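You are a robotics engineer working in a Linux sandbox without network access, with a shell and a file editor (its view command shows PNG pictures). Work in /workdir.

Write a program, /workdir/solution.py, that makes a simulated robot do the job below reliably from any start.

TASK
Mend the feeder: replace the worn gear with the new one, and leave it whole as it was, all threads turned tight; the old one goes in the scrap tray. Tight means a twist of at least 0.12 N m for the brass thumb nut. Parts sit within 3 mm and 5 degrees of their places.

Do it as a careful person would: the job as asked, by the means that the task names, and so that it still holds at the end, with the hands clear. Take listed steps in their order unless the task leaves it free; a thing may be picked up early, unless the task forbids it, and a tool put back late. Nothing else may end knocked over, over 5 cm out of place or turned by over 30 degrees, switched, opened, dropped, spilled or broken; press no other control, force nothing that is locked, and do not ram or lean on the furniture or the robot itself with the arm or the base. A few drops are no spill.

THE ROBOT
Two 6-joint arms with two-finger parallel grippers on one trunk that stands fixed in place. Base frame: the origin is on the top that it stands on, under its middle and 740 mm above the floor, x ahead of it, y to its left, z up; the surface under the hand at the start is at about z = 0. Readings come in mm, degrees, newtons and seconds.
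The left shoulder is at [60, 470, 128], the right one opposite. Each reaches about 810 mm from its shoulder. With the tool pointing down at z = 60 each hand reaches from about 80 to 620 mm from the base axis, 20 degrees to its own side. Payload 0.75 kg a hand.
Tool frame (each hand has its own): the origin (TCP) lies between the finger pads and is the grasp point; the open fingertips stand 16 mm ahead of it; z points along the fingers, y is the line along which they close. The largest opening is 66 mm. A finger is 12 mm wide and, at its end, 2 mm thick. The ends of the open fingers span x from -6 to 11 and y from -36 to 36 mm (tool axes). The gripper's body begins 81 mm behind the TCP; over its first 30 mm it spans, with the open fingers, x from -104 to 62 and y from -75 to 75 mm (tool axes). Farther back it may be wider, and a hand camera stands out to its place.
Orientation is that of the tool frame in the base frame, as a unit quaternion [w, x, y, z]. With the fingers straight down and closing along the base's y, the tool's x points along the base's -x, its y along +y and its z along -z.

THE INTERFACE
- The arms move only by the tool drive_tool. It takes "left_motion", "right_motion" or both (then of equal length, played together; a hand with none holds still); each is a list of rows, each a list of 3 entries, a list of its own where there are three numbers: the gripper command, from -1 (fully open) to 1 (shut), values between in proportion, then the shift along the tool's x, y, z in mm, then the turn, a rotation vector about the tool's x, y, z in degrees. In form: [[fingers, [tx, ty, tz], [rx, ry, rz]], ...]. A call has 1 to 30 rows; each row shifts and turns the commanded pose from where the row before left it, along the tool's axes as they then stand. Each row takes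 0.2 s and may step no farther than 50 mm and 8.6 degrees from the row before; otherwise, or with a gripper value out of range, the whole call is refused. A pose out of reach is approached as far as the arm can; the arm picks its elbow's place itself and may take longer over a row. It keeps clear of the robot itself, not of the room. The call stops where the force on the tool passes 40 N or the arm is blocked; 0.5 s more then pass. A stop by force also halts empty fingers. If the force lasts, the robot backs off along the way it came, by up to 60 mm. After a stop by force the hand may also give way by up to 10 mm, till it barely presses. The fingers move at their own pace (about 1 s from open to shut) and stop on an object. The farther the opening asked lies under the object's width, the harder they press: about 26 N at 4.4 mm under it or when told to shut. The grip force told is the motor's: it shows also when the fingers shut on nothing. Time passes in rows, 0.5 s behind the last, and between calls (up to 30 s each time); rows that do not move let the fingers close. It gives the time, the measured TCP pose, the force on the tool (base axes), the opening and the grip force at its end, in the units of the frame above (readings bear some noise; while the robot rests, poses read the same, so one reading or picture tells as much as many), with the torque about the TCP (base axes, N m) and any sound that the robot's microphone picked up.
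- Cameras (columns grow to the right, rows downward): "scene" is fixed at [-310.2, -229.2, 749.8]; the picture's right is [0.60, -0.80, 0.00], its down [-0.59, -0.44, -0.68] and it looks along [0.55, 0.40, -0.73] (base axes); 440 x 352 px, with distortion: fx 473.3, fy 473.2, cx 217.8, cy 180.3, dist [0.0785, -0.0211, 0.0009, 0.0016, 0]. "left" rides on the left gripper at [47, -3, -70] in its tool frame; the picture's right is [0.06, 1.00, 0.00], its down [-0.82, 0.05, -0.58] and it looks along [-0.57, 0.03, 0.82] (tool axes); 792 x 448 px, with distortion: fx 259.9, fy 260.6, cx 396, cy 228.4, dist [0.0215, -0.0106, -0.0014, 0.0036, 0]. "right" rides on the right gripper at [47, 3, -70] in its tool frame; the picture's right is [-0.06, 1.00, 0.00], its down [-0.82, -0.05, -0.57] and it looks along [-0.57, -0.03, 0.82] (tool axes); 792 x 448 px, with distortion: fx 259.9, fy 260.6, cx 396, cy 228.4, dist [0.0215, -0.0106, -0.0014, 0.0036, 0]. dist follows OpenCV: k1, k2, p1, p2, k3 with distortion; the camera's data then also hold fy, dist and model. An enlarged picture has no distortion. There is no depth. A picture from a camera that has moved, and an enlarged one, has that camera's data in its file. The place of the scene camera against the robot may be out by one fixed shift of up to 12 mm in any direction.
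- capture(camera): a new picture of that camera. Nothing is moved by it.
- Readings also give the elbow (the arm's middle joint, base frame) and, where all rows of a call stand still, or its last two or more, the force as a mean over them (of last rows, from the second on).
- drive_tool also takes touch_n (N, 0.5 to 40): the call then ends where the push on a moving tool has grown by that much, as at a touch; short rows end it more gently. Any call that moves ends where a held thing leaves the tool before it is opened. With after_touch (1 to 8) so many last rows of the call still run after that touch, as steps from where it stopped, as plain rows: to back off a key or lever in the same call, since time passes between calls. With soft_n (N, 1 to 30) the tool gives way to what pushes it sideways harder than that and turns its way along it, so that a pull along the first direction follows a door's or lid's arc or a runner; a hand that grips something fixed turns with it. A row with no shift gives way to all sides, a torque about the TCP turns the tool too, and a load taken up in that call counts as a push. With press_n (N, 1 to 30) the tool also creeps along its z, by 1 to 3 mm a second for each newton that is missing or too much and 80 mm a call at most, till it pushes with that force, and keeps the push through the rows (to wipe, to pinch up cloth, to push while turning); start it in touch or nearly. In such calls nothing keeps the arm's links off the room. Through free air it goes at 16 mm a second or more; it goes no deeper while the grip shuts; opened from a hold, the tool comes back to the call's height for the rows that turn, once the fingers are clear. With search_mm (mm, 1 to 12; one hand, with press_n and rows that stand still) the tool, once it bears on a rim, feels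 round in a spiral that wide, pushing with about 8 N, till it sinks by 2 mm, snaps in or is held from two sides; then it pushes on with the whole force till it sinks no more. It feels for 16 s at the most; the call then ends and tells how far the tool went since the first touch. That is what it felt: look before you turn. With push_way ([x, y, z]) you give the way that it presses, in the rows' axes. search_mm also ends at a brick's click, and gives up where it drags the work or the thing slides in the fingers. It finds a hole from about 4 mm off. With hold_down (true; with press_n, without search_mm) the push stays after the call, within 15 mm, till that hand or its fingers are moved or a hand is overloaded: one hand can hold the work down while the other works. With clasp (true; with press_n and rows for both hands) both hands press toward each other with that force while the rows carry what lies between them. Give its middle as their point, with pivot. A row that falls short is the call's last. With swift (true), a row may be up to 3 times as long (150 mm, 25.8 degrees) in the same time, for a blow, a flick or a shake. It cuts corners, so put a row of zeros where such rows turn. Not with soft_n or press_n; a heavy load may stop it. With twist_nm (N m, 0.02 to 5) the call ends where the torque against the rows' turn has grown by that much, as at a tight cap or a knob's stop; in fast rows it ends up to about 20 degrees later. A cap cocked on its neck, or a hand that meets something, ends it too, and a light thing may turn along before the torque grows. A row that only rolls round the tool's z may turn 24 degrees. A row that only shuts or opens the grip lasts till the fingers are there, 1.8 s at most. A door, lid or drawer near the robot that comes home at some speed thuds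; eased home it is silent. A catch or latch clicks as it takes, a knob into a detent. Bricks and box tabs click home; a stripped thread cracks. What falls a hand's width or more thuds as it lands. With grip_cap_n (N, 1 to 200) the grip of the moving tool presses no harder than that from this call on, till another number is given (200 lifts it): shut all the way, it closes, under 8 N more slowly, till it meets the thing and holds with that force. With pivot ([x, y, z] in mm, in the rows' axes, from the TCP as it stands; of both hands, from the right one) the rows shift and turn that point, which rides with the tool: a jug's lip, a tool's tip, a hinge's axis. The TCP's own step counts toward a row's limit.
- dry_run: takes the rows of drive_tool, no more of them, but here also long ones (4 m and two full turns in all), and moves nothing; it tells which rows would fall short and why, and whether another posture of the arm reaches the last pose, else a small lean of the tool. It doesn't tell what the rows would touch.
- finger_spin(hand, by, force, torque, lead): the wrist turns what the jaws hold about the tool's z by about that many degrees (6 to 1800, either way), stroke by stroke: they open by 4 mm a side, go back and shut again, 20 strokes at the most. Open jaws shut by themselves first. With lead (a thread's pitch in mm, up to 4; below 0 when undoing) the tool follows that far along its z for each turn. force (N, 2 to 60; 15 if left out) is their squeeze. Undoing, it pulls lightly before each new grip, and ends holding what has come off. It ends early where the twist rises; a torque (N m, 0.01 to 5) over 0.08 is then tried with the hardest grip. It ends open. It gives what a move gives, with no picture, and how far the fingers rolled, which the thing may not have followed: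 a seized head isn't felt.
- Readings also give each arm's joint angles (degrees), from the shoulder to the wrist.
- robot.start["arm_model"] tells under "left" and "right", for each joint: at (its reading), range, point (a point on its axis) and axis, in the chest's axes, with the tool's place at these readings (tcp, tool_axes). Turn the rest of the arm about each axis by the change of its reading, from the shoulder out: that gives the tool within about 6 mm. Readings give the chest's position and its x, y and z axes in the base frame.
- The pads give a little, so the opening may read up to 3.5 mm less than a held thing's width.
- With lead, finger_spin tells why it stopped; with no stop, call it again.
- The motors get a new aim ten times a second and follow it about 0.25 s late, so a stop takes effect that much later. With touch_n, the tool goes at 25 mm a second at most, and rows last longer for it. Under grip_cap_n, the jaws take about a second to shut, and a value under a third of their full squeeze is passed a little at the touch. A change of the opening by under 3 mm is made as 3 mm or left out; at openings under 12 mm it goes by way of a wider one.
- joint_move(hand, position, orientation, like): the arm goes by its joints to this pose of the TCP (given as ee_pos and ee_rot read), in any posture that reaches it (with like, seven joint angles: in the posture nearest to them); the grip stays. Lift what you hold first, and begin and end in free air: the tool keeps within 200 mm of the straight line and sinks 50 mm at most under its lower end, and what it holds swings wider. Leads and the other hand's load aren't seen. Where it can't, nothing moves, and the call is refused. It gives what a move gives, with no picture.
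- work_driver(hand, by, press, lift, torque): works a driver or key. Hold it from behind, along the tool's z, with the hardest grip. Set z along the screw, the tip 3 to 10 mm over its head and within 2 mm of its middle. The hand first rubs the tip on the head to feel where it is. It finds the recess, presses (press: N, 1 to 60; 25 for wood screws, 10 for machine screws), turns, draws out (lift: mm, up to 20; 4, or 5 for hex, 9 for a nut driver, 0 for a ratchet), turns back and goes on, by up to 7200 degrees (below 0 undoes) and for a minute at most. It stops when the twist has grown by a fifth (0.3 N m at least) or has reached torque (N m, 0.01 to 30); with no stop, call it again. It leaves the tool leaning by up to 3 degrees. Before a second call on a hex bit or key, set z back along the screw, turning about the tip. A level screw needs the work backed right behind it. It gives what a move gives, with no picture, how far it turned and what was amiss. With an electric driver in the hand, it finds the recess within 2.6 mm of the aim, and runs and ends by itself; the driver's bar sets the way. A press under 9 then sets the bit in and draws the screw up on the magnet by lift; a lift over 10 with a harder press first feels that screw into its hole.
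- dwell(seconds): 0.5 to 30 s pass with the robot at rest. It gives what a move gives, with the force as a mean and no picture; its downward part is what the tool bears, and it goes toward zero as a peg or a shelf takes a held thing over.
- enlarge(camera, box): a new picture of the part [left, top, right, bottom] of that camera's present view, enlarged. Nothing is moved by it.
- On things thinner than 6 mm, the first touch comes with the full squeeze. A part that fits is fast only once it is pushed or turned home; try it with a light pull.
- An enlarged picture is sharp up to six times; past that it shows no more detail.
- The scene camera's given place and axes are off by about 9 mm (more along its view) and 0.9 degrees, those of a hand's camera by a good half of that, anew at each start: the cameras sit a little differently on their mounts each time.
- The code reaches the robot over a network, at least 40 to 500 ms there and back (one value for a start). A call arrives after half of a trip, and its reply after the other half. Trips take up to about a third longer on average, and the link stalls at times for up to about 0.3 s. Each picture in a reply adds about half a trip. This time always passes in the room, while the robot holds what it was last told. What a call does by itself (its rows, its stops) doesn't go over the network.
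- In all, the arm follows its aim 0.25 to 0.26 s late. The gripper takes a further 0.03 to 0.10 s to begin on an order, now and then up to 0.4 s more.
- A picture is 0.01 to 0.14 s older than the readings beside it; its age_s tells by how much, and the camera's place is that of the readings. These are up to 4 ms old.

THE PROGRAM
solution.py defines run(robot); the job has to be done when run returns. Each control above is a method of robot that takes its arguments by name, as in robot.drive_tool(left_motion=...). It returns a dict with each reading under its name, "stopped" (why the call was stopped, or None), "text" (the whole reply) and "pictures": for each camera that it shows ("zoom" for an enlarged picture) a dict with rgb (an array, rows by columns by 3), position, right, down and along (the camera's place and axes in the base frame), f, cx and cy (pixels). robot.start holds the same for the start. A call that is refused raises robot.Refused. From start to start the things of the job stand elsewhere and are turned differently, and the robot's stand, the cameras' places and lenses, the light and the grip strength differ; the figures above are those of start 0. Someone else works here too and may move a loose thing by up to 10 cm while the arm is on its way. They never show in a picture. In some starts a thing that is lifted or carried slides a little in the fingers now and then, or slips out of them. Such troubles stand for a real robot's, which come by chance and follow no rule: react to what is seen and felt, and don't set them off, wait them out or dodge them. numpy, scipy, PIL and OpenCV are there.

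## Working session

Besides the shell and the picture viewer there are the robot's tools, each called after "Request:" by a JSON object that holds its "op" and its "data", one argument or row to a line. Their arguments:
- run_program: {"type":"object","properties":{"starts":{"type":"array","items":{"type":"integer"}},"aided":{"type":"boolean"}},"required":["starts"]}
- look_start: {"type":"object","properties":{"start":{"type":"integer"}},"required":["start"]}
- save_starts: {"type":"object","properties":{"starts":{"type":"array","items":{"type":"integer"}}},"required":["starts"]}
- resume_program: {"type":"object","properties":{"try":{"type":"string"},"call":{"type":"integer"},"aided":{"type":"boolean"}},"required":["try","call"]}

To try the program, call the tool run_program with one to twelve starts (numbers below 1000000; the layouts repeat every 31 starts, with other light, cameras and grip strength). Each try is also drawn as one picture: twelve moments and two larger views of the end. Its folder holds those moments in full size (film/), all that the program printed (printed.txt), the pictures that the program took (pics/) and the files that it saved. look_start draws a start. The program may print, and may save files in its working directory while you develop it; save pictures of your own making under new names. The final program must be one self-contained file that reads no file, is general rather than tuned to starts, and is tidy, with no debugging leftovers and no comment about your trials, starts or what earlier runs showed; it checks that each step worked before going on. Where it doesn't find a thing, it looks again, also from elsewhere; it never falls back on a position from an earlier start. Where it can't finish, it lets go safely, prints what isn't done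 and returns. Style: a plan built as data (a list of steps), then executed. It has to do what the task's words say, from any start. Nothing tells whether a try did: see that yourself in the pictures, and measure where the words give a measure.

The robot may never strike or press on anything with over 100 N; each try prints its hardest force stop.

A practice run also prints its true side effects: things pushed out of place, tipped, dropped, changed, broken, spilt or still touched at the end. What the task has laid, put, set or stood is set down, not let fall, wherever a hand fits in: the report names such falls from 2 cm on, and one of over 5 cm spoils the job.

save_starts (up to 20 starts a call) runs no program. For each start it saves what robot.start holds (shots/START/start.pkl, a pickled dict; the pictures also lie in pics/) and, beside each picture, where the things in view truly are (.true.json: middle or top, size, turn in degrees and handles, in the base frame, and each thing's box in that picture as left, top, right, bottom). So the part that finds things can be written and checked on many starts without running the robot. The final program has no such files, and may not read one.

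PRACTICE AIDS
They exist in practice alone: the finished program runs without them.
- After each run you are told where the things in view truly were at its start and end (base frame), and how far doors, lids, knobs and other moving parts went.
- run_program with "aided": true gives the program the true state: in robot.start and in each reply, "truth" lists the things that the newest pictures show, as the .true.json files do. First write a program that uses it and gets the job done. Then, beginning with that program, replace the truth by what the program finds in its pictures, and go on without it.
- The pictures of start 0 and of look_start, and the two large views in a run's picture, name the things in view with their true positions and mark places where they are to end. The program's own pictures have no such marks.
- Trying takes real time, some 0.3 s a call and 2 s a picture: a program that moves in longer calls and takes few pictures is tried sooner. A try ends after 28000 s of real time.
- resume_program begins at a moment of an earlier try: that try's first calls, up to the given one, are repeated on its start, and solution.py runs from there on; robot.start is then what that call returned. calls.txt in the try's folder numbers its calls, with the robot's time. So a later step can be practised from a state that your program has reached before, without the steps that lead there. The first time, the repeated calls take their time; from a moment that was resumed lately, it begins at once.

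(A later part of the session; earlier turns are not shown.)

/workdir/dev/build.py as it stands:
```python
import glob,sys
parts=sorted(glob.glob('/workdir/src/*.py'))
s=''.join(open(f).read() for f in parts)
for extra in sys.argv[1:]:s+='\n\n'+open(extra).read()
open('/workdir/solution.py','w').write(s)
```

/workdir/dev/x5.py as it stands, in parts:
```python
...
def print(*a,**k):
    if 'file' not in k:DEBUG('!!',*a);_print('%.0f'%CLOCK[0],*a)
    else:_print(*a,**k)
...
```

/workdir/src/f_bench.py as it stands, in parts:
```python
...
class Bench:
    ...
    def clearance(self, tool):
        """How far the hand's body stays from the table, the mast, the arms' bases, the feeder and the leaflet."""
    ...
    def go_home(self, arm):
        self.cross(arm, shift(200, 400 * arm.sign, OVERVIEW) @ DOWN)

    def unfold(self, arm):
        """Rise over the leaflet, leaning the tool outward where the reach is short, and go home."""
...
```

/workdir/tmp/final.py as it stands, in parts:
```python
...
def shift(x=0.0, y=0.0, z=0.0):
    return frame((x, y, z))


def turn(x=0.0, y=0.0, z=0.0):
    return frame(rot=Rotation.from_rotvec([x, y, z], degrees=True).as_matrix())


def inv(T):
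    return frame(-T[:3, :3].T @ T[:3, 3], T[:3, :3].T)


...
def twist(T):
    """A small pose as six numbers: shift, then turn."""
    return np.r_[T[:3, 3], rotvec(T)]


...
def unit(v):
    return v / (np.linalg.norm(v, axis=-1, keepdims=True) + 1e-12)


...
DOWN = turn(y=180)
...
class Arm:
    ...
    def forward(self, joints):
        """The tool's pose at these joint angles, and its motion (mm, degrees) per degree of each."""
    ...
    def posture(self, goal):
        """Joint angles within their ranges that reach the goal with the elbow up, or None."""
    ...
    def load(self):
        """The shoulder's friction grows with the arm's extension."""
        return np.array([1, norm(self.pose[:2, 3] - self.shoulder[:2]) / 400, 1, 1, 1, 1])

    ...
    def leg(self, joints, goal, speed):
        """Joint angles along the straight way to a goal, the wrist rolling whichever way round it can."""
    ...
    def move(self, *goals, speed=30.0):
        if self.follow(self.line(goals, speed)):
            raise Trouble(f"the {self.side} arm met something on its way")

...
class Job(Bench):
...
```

```bash
cd /workdir; cat src/e_see.py | sed -n 1,140p; cat dev/xh.py; cat dev/x5.py
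```

```text
# ---------------------------------------------------------------- the things and where they are

PADS = shift(2.7, 0, 12.6)           # the middle of the fingers' ends in the tool's frame
TUMBLES = [(25, 60), (50, 36), (75, 30), (105, 30), (130, 36), (155, 60)]        # tips, and steps of spin, all round


class Rest:
    """A way for a thing to lie: turned by spin, then tipped by an angle about the x axis of its place.

    The pads take it at a point where it is so wide. To tip it back they close along that axis or, with the hand at
    a given slant, across it; a small thing can be shifted from any side. Each grip comes with the hand's orientation
    for setting it down."""

    def __init__(self, shape, angle, point=None, width=0, spin=0, across=None):
        self.angle, self.width, self.pose = angle, width, lying(shape, turn(x=angle) @ turn(z=spin))
        self.centre, self.height = apply(self.pose, shape.middle), apply(self.pose, shape.points)[:, 2].mean()
        self.grips = []
        tipping = (90, 270) if across is None else (0, 180)
        for yaw in () if point is None else range(0, 360, 30) if angle % 180 and shape.size < 30 else tipping:
            for pitch in (-33, -16, 0, 16, 32, 44):
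                hand = turn(x=across or 0) @ turn(z=yaw) @ DOWN @ turn(y=pitch)
                grip = inv(self.pose) @ shift(*apply(self.pose, point)) @ hand @ inv(PADS)
                backs = np.linspace(angle, 0, angle // 2 + 1) if yaw in tipping else [0]
                releases = [turn(x=-back) @ hand for back in backs]
                clear = [release for release in releases
                         if apply(lying(shape, release @ inv(grip)) @ grip, BODY)[:, 2].min() > 12]
                if clear and apply(self.pose @ grip, BODY)[:, 2].min() > 18:
                    self.grips.append((grip, clear[0]))

    def twin(self, spin):
        """The same for a thing that is turned about its own axis by an angle that does not show."""
        twin = copy(self)
        twin.pose = self.pose @ turn(z=spin)
        twin.grips = [(turn(z=-spin) @ grip, release) for grip, release in self.grips]
        return twin


class Thing:
    """A thing rides on the feeder, on an arm or on nothing; local is its pose on that."""

    def __init__(self, name, shape, colour=None, period=360, seat=None, grip=None, pinch=0.0, peg=0.0,
                 rests=((0,),), leanings=(), mark=None):
        self.name, self.shape, self.colour, self.mark = name, shape, colour, mark
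        self.period = period            # it looks the same after this turn; 0 if it is round
        self.seat = seat                # its place in the feeder
        self.grip = grip                # the tool's pose on it
        self.pinch = pinch              # the opening that is read when it is held
        self.peg = peg                  # height over its seat at which it meets its peg
        rests, leanings = ([Rest(shape, *way) for way in ways] for ways in (rests, leanings))
        spins = range(0, 360, period or 30)
        self.distinct = [rest for rest in rests if not (mark and rest.angle == 180)]        # by their outlines
        self.stable = [rest.twin(spin) for rest in rests for spin in spins]
        self.rests = self.stable + [rest.twin(spin) for rest in leanings for spin in spins]
        self.long = bool(leanings)      # it often comes to lean on something
        self.tumbles = [Rest(shape, angle, spin=spin - 45)
                        for angle, step in TUMBLES for spin in range(0, period or 1, step)
                        if not colour and angle < rests[-1].angle]
        self.middle, self.long_axis = shape.middle, np.eye(3)[np.ptp(shape.corners, axis=0).argmax()]
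        self.radius = np.linalg.norm((shape.corners - self.middle)[:, :2], axis=1).max()
        self.on, self.local = None, None
        self.found_at = None            # its pose when it was last searched for
        self.release = None             # if it was taken up tumbled, the hand's orientation for setting it down
        self.cramped = None             # the arm that has had no room to tip it back
        self.board = np.zeros((0, 3))   # points of the spares board beside it
        self.failed_grips = []          # poses from which the hand has missed it
        self.farther = 0.0              # how much farther from the camera it is in the hand than it looks

    @property
    def pose(self):
        return self.local if self.on is None else self.on.pose @ self.local

    @property
    def centre(self):
        return self.pose @ shift(*self.middle)

    @property
    def spot(self):
        """The point under its middle on which it lies."""
        return np.r_[self.centre[:2, 3], apply(self.pose, self.shape.corners)[:, 2].min()]

    @property
    def stance(self):
        """The pose that it is to be given on a place while it is still held."""
        return np.eye(4) if self.release is None else lying(self.shape, self.release @ self.local)

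    def put(self, on, pose):
        self.on, self.local = on, pose if on is None else inv(on.pose) @ pose

    def rest_in(self, pose):
        return min(self.rests, key=lambda rest: lean(pose @ inv(rest.pose)))

    def falls_to(self, pose):
        """The way in which it comes to lie if it is let go in this pose; it leaves a tall stance more easily.

        Near the balance it is not trusted to come upright."""
        tilts = {rest: lean(pose @ inv(rest.pose)) + 2 * (rest.angle == 0) for rest in self.stable}
        return min(tilts, key=lambda rest: tilts[rest] * rest.height ** 2)

    def trued(self, pose):
        """A measured pose, made level if it nearly is."""
        for rest in self.stable:
            place = pose @ inv(rest.pose)
            if lean(place) < 7:
                return level(place, place[2, 3]) @ rest.pose
        return pose

    def grips(self, pose):
        """The proper ways to hold it where it stands, in its own frame."""
        free = self.shape is NUT or not self.period and pose[2, 3] < 30
        pads = shift(x=0 if self.shape is NUT else -PADS[0, 3])
        return [self.grip @ turn(z=spin) @ pads for spin in range(0, 360, 30 if free else 180)]

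    def makeshifts(self, pose):
        """Other ways to take it up, as (grip, width, release); a long part that leans has those of all near rests."""
        tilts = {rest: lean(pose @ inv(rest.pose)) for rest in self.rests}
        limit = 60 if self.long and min(map(tilts.get, self.stable)) > 7 else min(tilts.values()) + 1
        return [(grip, rest.width, release) for rest in tilts if tilts[rest] < limit for grip, release in rest.grips]


def make_things():
    gear = dict(period=0, seat=shift(z=58), grip=shift(z=21.5) @ turn(z=90) @ DOWN, pinch=14.7, peg=14.1)
    gear_rests = [(0, (0, 0, 9), 16), (90, (0, 0, 7), 16), (180, (0, 0, 5), 16)]
    nut = dict(period=0, grip=shift(z=23) @ DOWN, pinch=23.3, peg=6.4, mark=BOSS,
               rests=[(0, (0, 0, 11), 24), (43, (0, 0, 10), 24), (90, (0, 0, 9.5), 24), (180, (0, 0, 6.5), 24)])
    along = [[(0, (0, y, 15), 12), (57, (2, y, 11.5), 23, 90, 10), (180, (0, y, 4), 12, -90, 0),
              (90, (0, y, 10), 20, 90, 0), (90, (0, y, 10), 20, -90, 0)] for y in (-42, -55, -1)]
    lever = dict(seat=shift(20, 19, 58), grip=shift(0, -2.5, 29) @ turn(z=90) @ DOWN, pinch=11.1, peg=19.3,
                 rests=along[0][:3] + [(90, (-12.5, -19, 17.5), 14, -90)],
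                 leanings=[(90, (0, -2, 10), 12), (90, (0, -54, 10), 12, 180), (90, (0, -2, 10), 20, 0, 0),
                           (90, (0, -54, 10), 20, 180, 0), *along[0][3:], *along[1], *along[2][1:]])
    cover = dict(period=180, seat=shift(z=80), grip=shift(z=25.5) @ DOWN, pinch=12.8, peg=12.4,
                 rests=[(0, (0, 0, 14), 14, 90), (124, (25, 8, 3), 6, 0, 34), (180, (0, 0, 2), 30, 0, 0)],
                 leanings=[(40, (0, 0, 14.5), 26), (90, (33, 0, 3), 30, 90)])
    return [Thing("feeder", FEEDER, "teal"),
            Thing("scrap tray", TRAY, "red", 180),
            Thing("new gear", gear_shape("brass"), **gear, rests=gear_rests, mark=TEETH),
            Thing("worn gear", gear_shape("worn"), **gear, rests=gear_rests[:2]),
            Thing("lever", LEVER, "orange", **lever),
import pickle,time,traceback,os,glob
np.set_printoptions(precision=2,suppress=True,linewidth=200)
LOG=[];TRACE=[];STATE={};CLOCK=[0]
OUT=open('debug.txt','w')
def DEBUG(*a):
    print('%.0f'%CLOCK[0],*[('%.2f'%x if isinstance(x,(float,np.floating)) else x) for x in a],file=OUT,flush=True)
def KEEP(shot,thing,seen):
    a=shot.arm
    LOG.append(dict(tag=thing.name if thing else 'overview',t=CLOCK[0],h=a.side,rgb=cv2.imencode('.jpg',shot.view.rgb,[1,96])[1],f=shot.view.f,c=shot.view.centre,cam=a.camera,pose=a.pose,w=a.opening,T=seen,
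        things={t.name:inv(a.eye)@t.pose for t in JOB.placed()},held=a.held.name if a.held else None))
    return '#%d'%(len(LOG)-1)
def TRUTH(arm):
    if not AIDED:return ''
    r=arm.robot.capture(camera=arm.side)
    return [(t['name'][-8:],t['centre'],t['yaw'],t['tilt']) for t in r.get('truth',[]) if 'centre' in t and t['centre'][2]>40 and 'leaf' not in t['name']]
class Spy:
    def __init__(s,r):s.r=r;s.start=r.start;s.n=0;s.last=None;s.Refused=r.Refused
    def __getattr__(s,k):
        def f(**kw):
            r=getattr(s.r,k)(**kw);s.n+=1
            if 'clock' in r:
                CLOCK[0]=r['clock'];s.last=r
                for h in('left','right'):
                    if h+'_motion' in kw:
                        a=JOB.arms[h=='right'];m=kw[h+'_motion']
                        TRACE.append('%d t%.1f %s n%d g%.2f %s p%s q%s F%s T%s w%.1f/%.0f %s'%(s.n,r['clock'],h[0],len(m),m[0][0],np.sum([x[1]+x[2] for x in m],0).round(1).tolist(),r[h+'_ee_pos'],np.array(r[h+'_joint angles'])[JOINTS].tolist(),r[h+'_force'],r[h+'_wrist_torque'],r[h+'_grip_width'],r[h+'_grip_force'],r['stopped'] or ''))
                extra=[l for l in r['text'].split('\n') if not l.startswith(('left_','right_','chest','clock','left joints','right joints')) and l.strip()]
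                if extra and k!='capture':DEBUG('    TEXT',' | '.join(extra)[:300])
            return r
        return f
def snapshot(job):
    who=lambda o:None if o is None else o.side if isinstance(o,Arm) else o.name
    return dict(arms=[{k:(who(v) if k=='held' else v) for k,v in vars(a).items() if k not in('robot','lens','limits','stops')} for a in job.arms],
        things={n:(who(t.on),t.local) for n,t in job.things.items()},found=job.feeder.found_at,bare=job.chart.bare.copy(),above=job.chart.low.copy())
def restore(job,st):
    who=lambda n:None if n is None else job.things.get(n) or job.arms[n=='right']
    for a,d in zip(job.arms,st['arms']):d.pop('limits',0);vars(a).update(d);a.held=who(a.held)
    for n,(on,l) in st['things'].items():job.things[n].on=who(on);job.things[n].local=l
    job.chart.bare=st['bare'];job.chart.low=st.get('above',st['bare']).copy();job.feeder.found_at=st.get('found',job.feeder.local)
def begin(robot):
    global JOB,AIDED
    AIDED='truth' in robot.start;spy=Spy(robot);first=0;CLOCK[0]=robot.start['clock']
    if robot.start['clock']>1:
        best=None
        for f in glob.glob('/workdir/runs/*/state.pkl'):
            S=pickle.load(open(f,'rb'))
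            for i,st in S['steps'].items():
                d=abs(st['clock']-robot.start['clock'])+np.abs(np.array(st['q'])-np.r_[robot.start['left_joint angles'],robot.start['right_joint angles']]).max()
                if best is None or d<best[0]:best=(d,S,i,f)
        d,S,first,f=best;print('resume',f,first,d);spy.start=S['start'];JOB=Job(spy);restore(JOB,S['steps'][first]['job'])
        for a in JOB.arms:a.read(robot.start)
    else:JOB=Job(spy)
    STATE.update(start={k:v for k,v in spy.start.items() if k!='truth'},steps={})
    return spy,JOB,first
def mark(spy,job,i):
    r=spy.dwell(seconds=0.5)
    STATE['steps'][i]=dict(clock=r['clock'],q=np.r_[r['left_joint angles'],r['right_joint angles']],job=pickle.loads(pickle.dumps(snapshot(job))))
    DEBUG('== step',i,PLAN[i][0].__name__,PLAN[i][1:],'call',spy.n)
def finish():
    open('trace.txt','w').write('\n'.join(TRACE))
    pickle.dump(LOG,open('log.pkl','wb'));pickle.dump(STATE,open('state.pkl','wb'))
_print=print
def print(*a,**k):
    if 'file' not in k:DEBUG('!!',*a);_print('%.0f'%CLOCK[0],*a)
    else:_print(*a,**k)
def run(robot):
  spy,job,first=begin(robot)
  try:
    for i,step in list(enumerate(PLAN))[first:]:
        mark(spy,job,i)
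        if job.carry_out(*step):
            job.give_up();print('Not done from',i,step[0].__name__,step[1:]);return
    print('mended')
  except Exception:
    print(traceback.format_exc()[-700:])
  finally:finish()
```

```bash
cd /workdir; ls runs/065_start124/pics | sed -n 1,400p | tr '\n' ' ' | cut -c1-3000; echo; cat dev/pics.py; ls runs/066_start124; cat runs/066_start124/printed.txt | cut -c1-900 | head -40
```

```text
000_left.json 000_left.png 000_right.json 000_right.png 000_scene.json 000_scene.png 008_zoom.json 008_zoom.png 018_zoom.json 018_zoom.png 028_zoom.json 028_zoom.png 030_zoom.json 030_zoom.png 033_zoom.json 033_zoom.png 037_zoom.json 037_zoom.png 039_zoom.json 039_zoom.png 042_zoom.json 042_zoom.png 046_zoom.json 046_zoom.png 049_zoom.json 049_zoom.png 053_zoom.json 053_zoom.png 056_zoom.json 056_zoom.png 060_zoom.json 060_zoom.png 063_zoom.json 063_zoom.png 064_zoom.json 064_zoom.png 068_zoom.json 068_zoom.png 070_zoom.json 070_zoom.png 073_zoom.json 073_zoom.png 087_zoom.json 087_zoom.png 095_zoom.json 095_zoom.png 101_zoom.json 101_zoom.png 107_zoom.json 107_zoom.png 117_zoom.json 117_zoom.png 130_zoom.json 130_zoom.png 137_zoom.json 137_zoom.png 142_zoom.json 142_zoom.png 148_zoom.json 148_zoom.png 159_zoom.json 159_zoom.png 166_zoom.json 166_zoom.png 174_zoom.json 174_zoom.png 182_zoom.json 182_zoom.png 189_zoom.json 189_zoom.png 194_zoom.json 194_zoom.png 202_zoom.json 202_zoom.png 207_zoom.json 207_zoom.png 215_zoom.json 215_zoom.png 220_zoom.json 220_zoom.png 227_zoom.json 227_zoom.png 241_zoom.json 241_zoom.png 242_zoom.json 242_zoom.png 247_zoom.json 247_zoom.png 249_zoom.json 249_zoom.png 250_zoom.json 250_zoom.png 261_zoom.json 261_zoom.png 264_zoom.json 264_zoom.png 266_zoom.json 266_zoom.png 269_zoom.json 269_zoom.png 277_zoom.json 277_zoom.png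 283_zoom.json 283_zoom.png 289_zoom.json 289_zoom.png 294_zoom.json 294_zoom.png 301_zoom.json 301_zoom.png 307_zoom.json 307_zoom.png 315_zoom.json 315_zoom.png 316_zoom.json 316_zoom.png 324_zoom.json 324_zoom.png 325_zoom.json 325_zoom.png 329_zoom.json 329_zoom.png 332_zoom.json 332_zoom.png 334_zoom.json 334_zoom.png 343_zoom.json 343_zoom.png 345_zoom.json 345_zoom.png 348_zoom.json 348_zoom.png 351_zoom.json 351_zoom.png 353_zoom.json 353_zoom.png 355_zoom.json 355_zoom.png 359_zoom.json 359_zoom.png 362_zoom.json 362_zoom.png 366_zoom.json 366_zoom.png 369_zoom.json 369_zoom.png 371_zoom.json 371_zoom.png 374_zoom.json 374_zoom.png 375_zoom.json 375_zoom.png 378_zoom.json 378_zoom.png 380_zoom.json 380_zoom.png 381_zoom.json 381_zoom.png 384_zoom.json 384_zoom.png 387_zoom.json 387_zoom.png 395_zoom.json 395_zoom.png 397_zoom.json 397_zoom.png 398_zoom.json 398_zoom.png 403_zoom.json 403_zoom.png 404_zoom.json 404_zoom.png 419_zoom.json 419_zoom.png 420_zoom.json 420_zoom.png 

import sys,glob,cv2,numpy as np
args=sys.argv[2:];h=300;cols=4
if '-h' in args:i=args.index('-h');h=int(args[i+1]);del args[i:i+2]
if '-c' in args:i=args.index('-c');cols=int(args[i+1]);del args[i:i+2]
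fs=sorted(glob.glob(f'/workdir/runs/{sys.argv[1]}/pics/*_zoom.png'),key=lambda f:int(f.split('/')[-1].split('_')[0]))
sel=[]
for a in args:
    lo,hi=(a.split('-')*2)[:2]
    sel+=[f for f in fs if int(lo)<=int(f.split('/')[-1].split('_')[0])<=int(hi)]
ims=[]
for f in sel:
    im=cv2.imread(f);im=(255*(im/255.)**0.8).astype(np.uint8);w=h*16//9
    im=cv2.resize(im,(w,h),interpolation=cv2.INTER_AREA);cv2.putText(im,f.split('/')[-1][:4],(4,16),0,.55,(0,255,255),1);ims.append(im)
while len(ims)%cols:ims.append(ims[0]*0)
cv2.imwrite('/workdir/tmp/m.png',np.vstack([np.hstack(ims[i:i+cols]) for i in range(0,len(ims),cols)]))
calls.txt
film
film.png
pics
printed.txt
solution.py
['clock: 394.6', 'left_ee_pos: [156.8, 81.4, 117.9]', 'left_ee_rot: [0.007, -0.589, 0.808, -0.02]', 'left_force: [1.8, -7.0, -2.5]', 'left_wrist_torque: [0.02, -0.09, 0.0]', 'left_grip_width: 23.4', 'left_grip_force: 33.5', 'left_joint angles: [76.8, 9.9, 0.0, 98.8, -1.7, 69.6, 149.5]', "left joints allow a turn about the tool's z of: [320.0, -20.0]"]
    [('feeder', [134.0, 64.0, 46.0], -135.0, 0), (' lever', [117.0, 59.0, 68.0], -135.0, 0), (' cover', [134.0, 64.0, 89.0], -135.0, 0), ('mb nut', [159.0, 88.0, 104.0], 153.0, 1)]
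['clock: 395.7', 'left_ee_pos: [156.6, 82.6, 122.8]', 'left_ee_rot: [0.007, -0.589, 0.808, -0.017]', 'left_force: [-0.2, -2.1, -6.4]', 'left_wrist_torque: [-0.29, -0.16, -0.04]', 'left_grip_width: 23.4', 'left_grip_force: 32.9', 'left_joint angles: [76.8, 9.4, 0.0, 98.3, -1.7, 70.6, 149.5]', "left joints allow a turn about the tool's z of: [320.0, -20.0]"]
    [('feeder', [134.0, 64.0, 46.0], -135.0, 0), (' lever', [117.0, 59.0, 68.0], -135.0, 0), (' cover', [134.0, 64.0, 89.0], -135.0, 0), ('mb nut', [158.0, 90.0, 109.0], 153.0, 1)]
['clock: 396.9', 'left_ee_pos: [156.6, 82.6, 132.2]', 'left_ee_rot: [0.007, -0.589, 0.808, -0.019]', 'left_force: [0.0, -1.7, -5.7]', 'left_wrist_torque: [-0.28, -0.11, 0.0]', 'left_grip_width: 20.5', 'left_grip_force: 0.0', 'left_joint angles: [76.8, 8.9, 0.0, 97.3, -1.6, 72.2, 149.4]', "left joints allow a turn about the tool's z of: [320.0, -20.0]"]
    [('feeder', [134.0, 64.0, 46.0], -135.0, 0), (' lever', [117.0, 59.0, 68.0], -135.0, 0), (' cover', [134.0, 64.0, 89.0], -135.0, 0), ('mb nut', [159.0, 88.0, 98.0], 157.0, 0)]
['clock: 397.9', 'left_ee_pos: [156.4, 82.6, 132.5]', 'left_ee_rot: [0.007, -0.589, 0.808, -0.019]', 'left_force: [0.2, -2.4, 1.3]', 'left_wrist_torque: [0.3, 0.03, 0.01]', 'left_grip_width: 0.0', 'left_grip_force: 23.3', 'left_joint angles: [76.8, 8.9, 0.0, 97.2, -1.6, 72.3, 149.4]', "left joints allow a turn about the tool's z of: [320.0, -20.0]", 'stopped in row 1 (left hand): the held thing left the tool; the commanded pose is now the measured one']
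    [('feeder', [134.0, 64.0, 46.0], -135.0, 0), (' lever', [117.0, 59.0, 68.0], -135.0, 0), (' cover', [134.0, 64.0, 89.0], -135.0, 0), ('mb nut', [159.0, 88.0, 98.0], 157.0, 0)]
['clock: 399.0', 'left_ee_pos: [156.0, 85.1, 133.7]', 'left_ee_rot: [0.009, -0.589, 0.808, -0.013]', 'left_force: [0.2, -0.3, -5.2]', 'left_wrist_torque: [-0.3, -0.11, 0.0]', 'left_grip_width: 0.0', 'left_grip_force: 23.1', 'left_joint angles: [76.8, 8.8, 0.0, 97.0, -1.6, 73.2, 149.4]', "left joints allow a turn about the tool's z of: [320.0, -20.0]"]
    [('feeder', [134.0, 64.0, 46.0], -135.0, 0), (' lever', [117.0, 59.0, 68.0], -135.0, 0), (' cover', [134.0, 64.0, 89.0], -135.0, 0), ('mb nut', [159.0, 88.0, 98.0], 157.0, 0)]
```

```bash
cd /workdir; python3 dev/pics.py 065_start124 261-334 -c 4 -h 220; cat > /tmp/x.py <<'E'
import json,glob
for n in (261,264,266,269,277,283,289,294,301,307):
    j=json.load(open(f'/workdir/runs/065_start124/pics/{n:03d}_zoom.json'))
    print(n,{k:j[k] for k in j if k in('position','clock','age_s','time')})
E
python3 /tmp/x.py; ls runs/065_start124; head -c 600 runs/065_start124/pics/277_zoom.json
```

```text
261 {'position': [220.7, 316.6, 109.0], 'age_s': 0.043}
264 {'position': [189.0, 48.7, 241.3], 'age_s': 0.051}
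266 {'position': [188.4, 48.6, 205.3], 'age_s': 0.024}
269 {'position': [189.4, 48.7, 180.6], 'age_s': 0.039}
277 {'position': [190.6, 47.2, 182.2], 'age_s': 0.042}
283 {'position': [190.8, 48.6, 182.0], 'age_s': 0.025}
289 {'position': [190.6, 48.2, 181.8], 'age_s': 0.046}
294 {'position': [191.1, 48.6, 181.7], 'age_s': 0.047}
301 {'position': [189.8, 49.5, 180.7], 'age_s': 0.023}
307 {'position': [190.7, 48.5, 185.4], 'age_s': 0.052}
calls.txt
film
film.png
pics
printed.txt
solution.py
{"position": [190.6, 47.2, 182.2], "right": [-0.6912, -0.7224, -0.0185], "down": [-0.6111, 0.5706, 0.5486], "along": [-0.3858, 0.3905, -0.8359], "f": 559.1, "cx": 209.8, "cy": 385.4, "age_s": 0.042}
```

View /workdir/tmp/m.png

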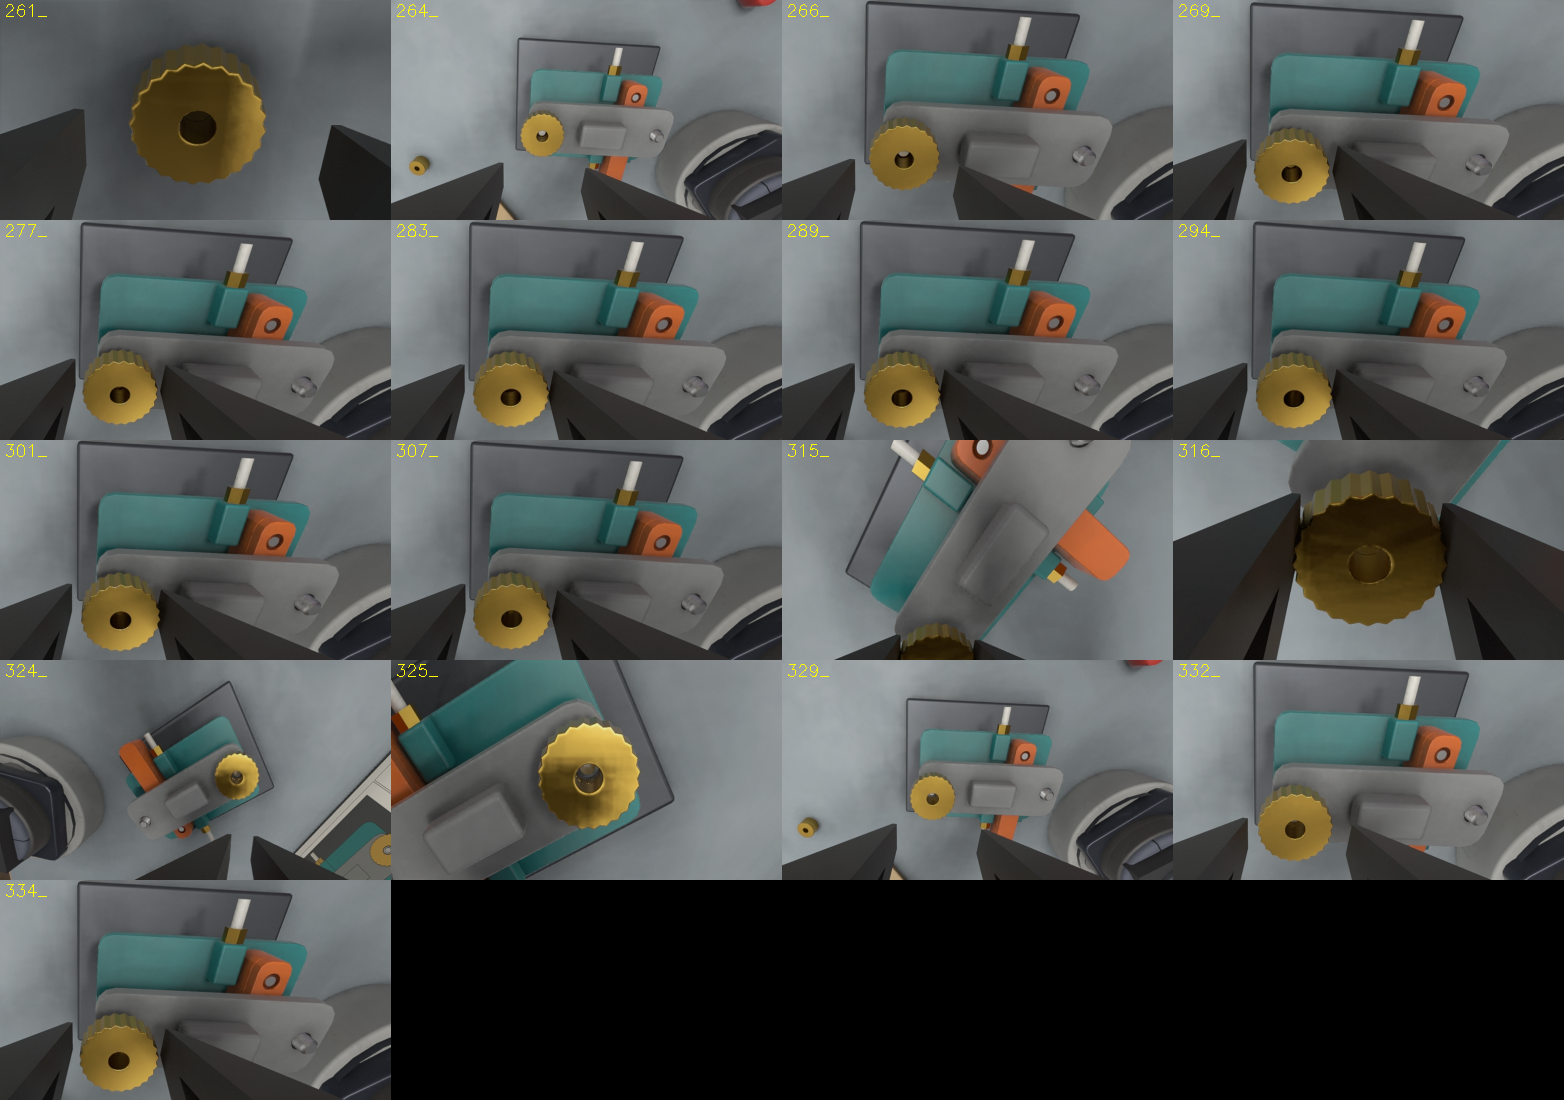

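```bash
cd /workdir; grep -n "def apart" -A3 src/a_geom.py; cat > solution.py <<'E'
def run(robot):
    print(robot.start['text'][:1500])
    r=robot.capture(camera='left')
    print([(t['name'][-8:],t['centre'],t['yaw'],t['tilt']) for t in r.get('truth',[]) if 'centre' in t])
    r=robot.dwell(seconds=1)
    print(r['text'][:700])
    robot.capture(camera='scene')
E
```

```text
77:def apart(a, b):
78-    """Distance between two poses as seen from above."""
79-    return norm(a[:2, 3] - b[:2, 3])
80-
```

Request:
{"op": "resume_program", "data": {
  "try": "065_start124",
  "call": 297,
  "aided": true
}}

```text
start 124: the program ran to its end; ended at 427 s after 3 calls; force stops 0; side effects: feeder nut0 is still touched; picture: runs/067_start124/film.png
truly, at the start (base frame, mm): filament feeder middle [137.0, 63.0, 46.0], turned -133.0 degrees; new gear middle [195.0, 219.0, 7.0], turned -144.0 degrees; idler lever middle [120.0, 58.0, 68.0], turned -133.0 degrees; feeder cover middle [137.0, 63.0, 89.0], turned -133.0 degrees; brass thumb nut middle [161.0, 88.0, 93.0], turned -133.0 degrees; brass thumb nut middle [113.0, 37.0, 93.0], turned -133.0 degrees; scrap tray top [149.0, -116.0, 4.0], turned -88.0 degrees; feeder leaflet middle [392.0, 122.0, 133.0], turned -108.0 degrees; scrap tray middle [149.0, -116.0, 11.0], turned -88.0 degrees; spares board middle [77.0, 272.0, 8.0], turned -100.0 degrees
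truly, at the end (base frame, mm): filament feeder middle [136.0, 61.0, 46.0], turned -138.0 degrees; idler lever middle [120.0, 58.0, 68.0], turned -139.0 degrees; feeder cover middle [137.0, 61.0, 89.0], turned -138.0 degrees; brass thumb nut middle [162.0, 84.0, 98.0], turned 112.0 degrees; scrap tray top [149.0, -116.0, 4.0], turned -88.0 degrees; feeder leaflet middle [392.0, 122.0, 133.0], turned -108.0 degrees; spares board middle [77.0, 272.0, 8.0], turned -100.0 degrees; scrap tray middle [149.0, -116.0, 11.0], turned -88.0 degrees
clock: 425.4
left_ee_pos: [174.6, 88.9, 111.6]
left_ee_rot: [0.012, 0.766, 0.642, 0.022]
left_force: [0.1, 0.1, 1.1]
left_wrist_torque: [-0.19, -0.11, -0.01]
left_grip_width: 0.0
left_grip_force: 26.3
left_joint angles: [74.7, 10.8, 0.0, 98.8, -3.1, 70.2, -24.3]
left_elbow: [89.8, 360.1, 412.0]
right_ee_pos: [203.4, -413.2, 300.0]
right_ee_rot: [0.01, 0.006, 1.0, -0.017]
right_force: [0.0, -0.6, -0.5]
right_wrist_torque: [0.01, 0.02, 0.01]
right_grip_width: 65.9
right_grip_force: 0.0
right_joint angles: [24.6, -36.7, 0.0, 108.2, -2.3, 108.2, 24.6]
right_elbow: [-60.0, -525.1, 404.1]
left joints allow a turn about the tool's z of: [150.0, -200.0]
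chest position: [0.0, -0.0, 127.6]
chest axes: [[1.0, 0.0, 0.0], [0.0, 1.0, 0.0], [0.0, 0.0, 1.0]]
stopped in row 6 (left hand): the held thing left the tool; the commanded pose is now the measured one
[('t feeder', [136.0, 61.0, 46.0], -138.0, 0), ('er lever', [120.0, 58.0, 68.0], -139.0, 0), ('er cover', [137.0, 61.0, 89.0], -138.0, 0), ('humb nut', [162.0, 84.0, 98.0], 112.0, 0), (' leaflet', [392.0, 122.0, 133.0], -108.0, 0), ('es board', [77.0, 272.0, 8.0], -100.0, 0), ('rap tray', [149.0, -116.0, 11.0], -88.0, 0)]
clock: 427.1
left_ee_pos: [174.7, 88.9, 111.6]
left_ee_rot: [0.012, 0.766, 0.642, 0.022]
left_force: [1.4, -0.6, -0.6]
left_mean force: [0.01, -0.03, -0.12]
left_wrist_torque: [-0.05, -0.09, -0.02]
left_grip_width: 0.0
left_grip_force: 25.5
left_joint angles: [74.7, 10.8, 0.0, 98.8, -3.1, 70.2, -24.3]
left_elbow: [89.8, 360.1, 412.0]
right_ee_pos: [203.4, -413.2, 300.0]
right_ee_rot: [0.01, 0.006, 1.0, -0.017]
right_force: [-0.7, -0.5, -0.1]
right_mean force: [0.01, -0.2, -0.16]
right_wrist_torque: [0.01, -0.01, 0.0]
right_grip_width: 65.9
right_grip_force: 0.1
right_joint angles: [24.6, -36.7, 0.0, 108.2, -2.3, 108.2, 24.6]
right_elbow: [-60.0, -525.1, 404.1]
chest position: [0.0, -0.0, 127
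```

```bash
cd /workdir; cp tmp/final_065.py solution.py
```

```text
(no output)
```

```bash
cd /workdir; grep -l dry_run dev/*.py src/*.py runs/*/solution.py | head; grep -h -i -r "out of reach" runs/*/debug.txt | cut -c1-330 | sed 's/^[0-9]* *//' | sort | uniq -c | sort -rn | head -20; tail -32 runs/065_start121/calls.txt | tr '\n' ';'; ls runs/065_start121/pics | tail -14 | tr '\n' ' '; cat dev/off.py
```

```text
runs/006_start4/solution.py
      1 TEXT right hand out of reach, approached as far as the arm can: row 4 (row 4: the arm would meet the robot's body; short by 7.0 mm and 0.0 degrees)
      1 TEXT right hand out of reach, approached as far as the arm can: row 3 (row 3: the arm would meet the robot's body; short by 4.0 mm and 0.0 degrees)
      1 TEXT right hand out of reach, approached as far as the arm can: row 26 (row 26: the arm would meet the robot's body; short by 23.0 mm and 0.0 degrees)
      1 TEXT right hand out of reach, approached as far as the arm can: row 1 (row 1: the arm would meet the robot's body; short by 8.0 mm and 1.0 degrees)
      1 TEXT right hand out of reach, approached as far as the arm can: row 1 (row 1: the arm would meet the robot's body; short by 6.0 mm and 1.0 degrees) | stops so far: 1, the hardest at 45 N
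      1 TEXT right hand out of reach, approached as far as the arm can: row 1 (row 1: the arm would meet the robot's body; short by 5.0 mm and 0.0 degrees)
      1 TEXT right hand out of reach, approached as far as the arm can: row 1 (row 1: the arm would meet the robot's body; short by 19.0 mm and 3.0 degrees)
      1 TEXT right hand out of reach, approached as far as the arm can: row 1 (row 1: the arm would meet the robot's body; short by 13.0 mm and 2.0 degrees)
      1 TEXT left hand out of reach, approached as far as the arm can: row 3 (row 3: the arm would meet the robot's body; short by 3.0 mm and 1.0 degrees)
      1 TEXT left hand out of reach, approached as far as the arm can: row 3 (row 3: joint 6 at its end (1 is at the shoulder); short by 6.0 mm and 5.0 degrees)
      1 TEXT left hand out of reach, approached as far as the arm can: row 26 (row 26: joint 6 at its end (1 is at the shoulder); short by 4.0 mm and 3.0 degrees)
      1 TEXT left hand out of reach, approached as far as the arm can: row 22 (row 22: the arm would meet the robot's body; short by 13.0 mm and 0.0 degrees)
      1 TEXT left hand out of reach, approached as far as the arm can: row 21 (row 21: the arm would meet the robot's body; short by 7.0 mm and 0.0 degrees)
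      1 TEXT left hand out of reach, approached as far as the arm can: row 20 (row 20: the arm would meet the robot's body; short by 4.0 mm and 0.0 degrees)
      1 TEXT left hand out of reach, approached as far as the arm can: row 12 (row 12: joint 6 at its end (1 is at the shoulder); short by 2.0 mm and 6.0 degrees)
      1 TEXT left hand out of reach, approached as far as the arm can: row 12 (row 12: joint 6 at its end (1 is at the shoulder); short by 1.0 mm and 4.0 degrees)
      1 TEXT left hand out of reach, approached as far as the arm can: row 11 (row 11: the arm would meet the robot's body; short by 1.0 mm and 5.0 degrees)
      1 TEXT left hand out of reach, approached as far as the arm can: row 1 (row 1: the arm would meet the robot's body; short by 9.0 mm and 1.0 degrees) | stops so far: 1, the hardest at 45 N
      1 TEXT left hand out of reach, approached as far as the arm can: row 1 (row 1: the arm would meet the robot's body; short by 8.0 mm and 0.0 degrees) | stops so far: 1, the hardest at 45 N
      1 TEXT left hand out of reach, approached as far as the arm can: row 1 (row 1: the arm would meet the robot's body; short by 4.0 mm and 1.0 degrees) | stops so far: 1, the hardest at 45 N
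443 648.2 s drive_tool;444 650.6 s drive_tool;445 651.4 s drive_tool;446 653.5 s drive_tool;447 655.8 s drive_tool;448 656.6 s drive_tool;449 658.9 s drive_tool;450 659.7 s drive_tool;451 661.9 s drive_tool;452 664.0 s drive_tool;453 664.1 s enlarge;454 665.5 s drive_tool;455 666.3 s drive_tool;456 668.7 s drive_tool;457 669.6 s drive_tool;458 671.5 s drive_tool;459 674.5 s drive_tool;460 674.6 s enlarge;461 675.7 s drive_tool;462 676.4 s drive_tool;463 678.8 s drive_tool;464 679.6 s drive_tool;465 681.8 s drive_tool;466 685.4 s drive_tool;467 685.5 s enlarge;468 687.1 s drive_tool;469 687.9 s drive_tool;470 690.3 s drive_tool;471 697.4 s drive_tool;472 701.4 s drive_tool;473 702.1 s drive_tool;474 703.7 s drive_tool;479_zoom.json 479_zoom.png 482_zoom.json 482_zoom.png 484_zoom.json 484_zoom.png 485_zoom.json 485_zoom.png 499_zoom.json 499_zoom.png 506_zoom.json 506_zoom.png 513_zoom.json 513_zoom.png from lib import *
def DEBUG(*a):print(*a)
class FakeRobot:
    class Refused(Exception):pass
def job_of(run,step=None):
    S=pickle.load(open(f'/workdir/runs/{run}/state.pkl','rb'));r=FakeRobot();r.start=S['start'];job=Job(r)
    st=S['steps'][max(S['steps']) if step is None else step]['job']
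    who=lambda n:None if n is None else job.things.get(n) or job.arms[n=='right']
    for a,d in zip(job.arms,st['arms']):d.pop('limits',0);vars(a).update(d);a.held=who(a.held)
    for n,(on,l) in st['things'].items():job.things[n].on=who(on);job.things[n].local=l
    job.chart.bare=st['bare'];job.chart.low=st.get('above',st['bare']).copy();job.feeder.found_at=st.get('found',job.feeder.local)
    return job
```

```bash
cd /workdir; cat > dev/x13.py <<'E'
import pickle
def DEBUG(*a):pass
def KEEP(*a):return ''
def run(robot):
    job=Job(robot);out=[]
    seed=int(abs(robot.start['left_ee_pos'][0])*10+abs(robot.start['right_ee_pos'][1])*1000);rng=np.random.default_rng(seed)
    for arm in job.arms:job.unfold(arm)
    for arm in job.arms:
        arm.move(shift(170,200*arm.sign,200)@DOWN)
        n=0
        while n<130:
            r=rng.uniform(58,150);a=np.radians(rng.uniform(-20,150));z=rng.uniform(15,40) if rng.random()<.75 else rng.uniform(40,160)
            tilt=0 if rng.random()<.5 else rng.uniform(0,45);b=rng.uniform(0,2*np.pi)
            T=shift(r*np.cos(a),r*np.sin(a)*arm.sign,z)@turn(tilt*np.cos(b),tilt*np.sin(b),0)@turn(z=rng.uniform(0,360))@DOWN
            q=arm.posture(T);c=job.clearance(T)
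            if q is None or not -8<c<45:continue
            out_=unit(np.r_[T[:2,3],0])*60
            ways=[shift(*out_)@shift(z=100)@T,shift(*out_)@T,T]
            try:
                path=[arm.joints+arm.bias]
                ends=[]
                for w in ways:
                    path+=arm.leg(path[-1],w,40);ends.append(len(path)-1)
            except Unreachable:continue
            idx=sorted(set(list(range(0,ends[0],4))+ends))
            P=[arm.forward(arm.aim+path[i]-path[0])[0] for i in idx]
            rows=[[-0.4,t[:3].tolist(),t[3:].tolist()] for t in (twist(inv(x)@y) for x,y in zip(P,P[1:]))]
            try:rep=robot.dry_run(**{arm.side+'_motion':rows})
            except robot.Refused as e:print(e);n+=1;continue
            if n<2:print({k:v for k,v in rep.items() if k!='pictures'})
            out.append(dict(side=arm.side,T=P[-1],q=q,c=c,n=len(rows),text=rep['text']));n+=1
        job.go_home(arm)
    pickle.dump(out,open('guard.pkl','wb'))
E
python3 dev/build.py dev/x13.py
```

```text
(no output)
```

Request:
{"op": "run_program", "data": {
  "starts": [0,1,2,3]
}}

```text
start 0: the program ran to its end; ended at 87 s after 268 calls; force stops 0; side effects: none; picture: runs/068_start0/film.png
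truly, at the start (base frame, mm): filament feeder middle [137.0, 63.0, 46.0], turned -133.0 degrees; new gear middle [195.0, 219.0, 7.0], turned -144.0 degrees; idler lever middle [120.0, 58.0, 68.0], turned -133.0 degrees; feeder cover middle [137.0, 63.0, 89.0], turned -133.0 degrees; brass thumb nut middle [161.0, 88.0, 93.0], turned -133.0 degrees; brass thumb nut middle [113.0, 37.0, 93.0], turned -133.0 degrees; scrap tray top [149.0, -116.0, 4.0], turned -88.0 degrees; feeder leaflet middle [392.0, 122.0, 133.0], turned -108.0 degrees; scrap tray middle [149.0, -116.0, 11.0], turned -88.0 degrees; spares board middle [77.0, 272.0, 8.0], turned -100.0 degrees
truly, at the end (base frame, mm): filament feeder middle [137.0, 63.0, 46.0], turned -133.0 degrees; new gear middle [195.0, 219.0, 7.0], turned -144.0 degrees; idler lever middle [120.0, 58.0, 68.0], turned -133.0 degrees; feeder cover middle [137.0, 63.0, 89.0], turned -133.0 degrees; brass thumb nut middle [161.0, 88.0, 93.0], turned -133.0 degrees; brass thumb nut middle [113.0, 37.0, 93.0], turned -133.0 degrees; scrap tray top [149.0, -116.0, 4.0], turned -88.0 degrees; spares board middle [77.0, 272.0, 8.0], turned -100.0 degrees; feeder leaflet middle [392.0, 122.0, 133.0], turned -108.0 degrees; scrap tray middle [149.0, -116.0, 11.0], turned -88.0 degrees
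{'stopped': None, 'text': 'every row is in reach', 'every row is in reach': ''}
{'stopped': None, 'text': 'every row is in reach', 'every row is in reach': ''}
{'stopped': None, 'text': "right hand would fall short: row 4 (row 4: the arm would meet the robot's body; short by 14.0 mm and 0.0 degrees; no clear posture reaches the last pose from here)", 'right hand would fall short': "row 4 (row 4: the arm would meet the robot's body; short by 14.0 mm and 0.0 degrees; no clear posture reaches the last pose from here)"}
{'stopped': None, 'text': 'every row is in reach', 'every row is in reach': ''}

start 1: the program ran to its end; ended at 70 s after 268 calls; force stops 0; side effects: none; picture: runs/068_start1/film.png
truly, at the start (base frame, mm): filament feeder middle [132.0, -17.0, 46.0], turned -110.0 degrees; new gear middle [99.0, 177.0, 16.0], turned -93.0 degrees; idler lever middle [118.0, -28.0, 68.0], turned -110.0 degrees; feeder cover middle [132.0, -17.0, 89.0], turned -110.0 degrees; brass thumb nut middle [144.0, 16.0, 93.0], turned -110.0 degrees; brass thumb nut middle [119.0, -50.0, 93.0], turned -110.0 degrees; worn gear middle [132.0, -17.0, 65.0], turned -110.0 degrees; scrap tray top [40.0, -172.0, 4.0], turned -102.0 degrees; feeder leaflet middle [322.0, 67.0, 133.0], turned -89.0 degrees; scrap tray middle [40.0, -172.0, 11.0], turned -102.0 degrees; spares board middle [82.0, 224.0, 8.0], turned -64.0 degrees
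truly, at the end (base frame, mm): filament feeder middle [132.0, -17.0, 46.0], turned -110.0 degrees; new gear middle [99.0, 177.0, 16.0], turned -93.0 degrees; idler lever middle [118.0, -28.0, 68.0], turned -110.0 degrees; feeder cover middle [132.0, -17.0, 89.0], turned -110.0 degrees; brass thumb nut middle [144.0, 16.0, 93.0], turned -110.0 degrees; brass thumb nut middle [119.0, -50.0, 93.0], turned -110.0 degrees; worn gear middle [132.0, -17.0, 65.0], turned -110.0 degrees; scrap tray top [40.0, -172.0, 4.0], turned -102.0 degrees; spares board middle [82.0, 224.0, 8.0], turned -64.0 degrees; scrap tray middle [40.0, -172.0, 11.0], turned -102.0 degrees; feeder leaflet middle [322.0, 67.0, 133.0], turned -89.0 degrees
{'stopped': None, 'text': 'every row is in reach', 'every row is in reach': ''}
{'stopped': None, 'text': 'every row is in reach', 'every row is in reach': ''}
{'stopped': None, 'text': 'every row is in reach', 'every row is in reach': ''}
{'stopped': None, 'text': "right hand would fall short: row 3 (row 3: the arm would meet the robot's body; short by 4.0 mm and 0.0 degrees; no clear posture reaches the last pose from here; it does with the tool turned by [-6.0, 13.0, -2.0] degrees about the base axes)", 'right hand would fall short': "row 3 (row 3: the arm would meet the robot's body; short by 4.0 mm and 0.0 degrees; no clear posture reaches the last pose from here; it does with the tool turned by [-6.0, 13.0, -2.0] degrees about the base axes)"}

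start 2: the program ran to its end; ended at 74 s after 268 calls; force stops 0; side effects: none; picture: runs/068_start2/film.png
truly, at the start (base frame, mm): filament feeder middle [161.0, -2.0, 46.0], turned -58.0 degrees; new gear middle [136.0, 284.0, 16.0], turned 71.0 degrees; idler lever middle [162.0, -20.0, 68.0], turned -58.0 degrees; feeder cover middle [161.0, -2.0, 89.0], turned -58.0 degrees; brass thumb nut middle [143.0, 27.0, 93.0], turned -58.0 degrees; brass thumb nut middle [180.0, -32.0, 93.0], turned -58.0 degrees; worn gear middle [161.0, -2.0, 65.0], turned -58.0 degrees; scrap tray top [177.0, -254.0, 4.0], turned -76.0 degrees; feeder leaflet middle [396.0, -93.0, 133.0], turned -84.0 degrees; scrap tray middle [177.0, -254.0, 11.0], turned -76.0 degrees; spares board middle [94.0, 239.0, 8.0], turned -59.0 degrees
truly, at the end (base frame, mm): filament feeder middle [161.0, -2.0, 46.0], turned -58.0 degrees; new gear middle [136.0, 284.0, 16.0], turned 71.0 degrees; idler lever middle [162.0, -20.0, 68.0], turned -58.0 degrees; feeder cover middle [161.0, -2.0, 89.0], turned -58.0 degrees; brass thumb nut middle [143.0, 27.0, 93.0], turned -58.0 degrees; brass thumb nut middle [180.0, -32.0, 93.0], turned -58.0 degrees; worn gear middle [161.0, -2.0, 65.0], turned -58.0 degrees; scrap tray top [177.0, -254.0, 4.0], turned -76.0 degrees; scrap tray middle [177.0, -254.0, 11.0], turned -76.0 degrees; spares board middle [94.0, 239.0, 8.0], turned -59.0 degrees; feeder leaflet middle [396.0, -93.0, 133.0], turned -84.0 degrees
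{'stopped': None, 'text': 'every row is in reach', 'every row is in reach': ''}
{'stopped': None, 'text': 'every row is in reach', 'every row is in reach': ''}
{'stopped': None, 'text': 'every row is in reach', 'every row is in reach': ''}
{'stopped': None, 'text': 'every row is in reach', 'every row is in reach': ''}

start 3: the program ran to its end; ended at 95 s after 268 calls; force stops 0; side effects: none; picture: runs/068_start3/film.png
truly, at the start (base frame, mm): filament feeder middle [214.0, 43.0, 46.0], turned -59.0 degrees; new gear middle [121.0, 252.0, 16.0], turned -144.0 degrees; idler lever middle [214.0, 26.0, 68.0], turned -59.0 degrees; feeder cover middle [214.0, 43.0, 89.0], turned -59.0 degrees; brass thumb nut middle [196.0, 73.0, 93.0], turned -59.0 degrees; brass thumb nut middle [232.0, 13.0, 93.0], turned -59.0 degrees; worn gear middle [214.0, 43.0, 65.0], turned -59.0 degrees; scrap tray top [132.0, -117.0, 4.0], turned -70.0 degrees; feeder leaflet middle [415.0, 98.0, 133.0], turned -94.0 degrees; scrap tray middle [132.0, -117.0, 11.0], turned -70.0 degrees; spares board middle [157.0, 272.0, 8.0], turned -118.0 degrees
truly, at the end (base frame, mm): filament feeder middle [214.0, 43.0, 46.0], turned -59.0 degrees; new gear middle [121.0, 252.0, 16.0], turned -144.0 degrees; idler lever middle [214.0, 26.0, 68.0], turned -59.0 degrees; feeder cover middle [214.0, 43.0, 89.0], turned -59.0 degrees; brass thumb nut middle [196.0, 73.0, 93.0], turned -59.0 degrees; brass thumb nut middle [232.0, 13.0, 93.0], turned -59.0 degrees; worn gear middle [214.0, 43.0, 65.0], turned -59.0 degrees; scrap tray top [132.0, -117.0, 4.0], turned -70.0 degrees; spares board middle [157.0, 272.0, 8.0], turned -118.0 degrees; scrap tray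 middle [132.0, -117.0, 11.0], turned -70.0 degrees; feeder leaflet middle [415.0, 98.0, 133.0], turned -94.0 degrees
{'stopped': None, 'text': 'every row is in reach', 'every row is in reach': ''}
{'stopped': None, 'text': 'every row is in reach', 'every row is in reach': ''}
{'stopped': None, 'text': 'every row is in reach', 'every row is in reach': ''}
{'stopped': None, 'text': 'every row is in reach', 'every row is in reach': ''}
```

```bash
cd /workdir; cp tmp/final_065.py solution.py
```

```text
(no output)
```

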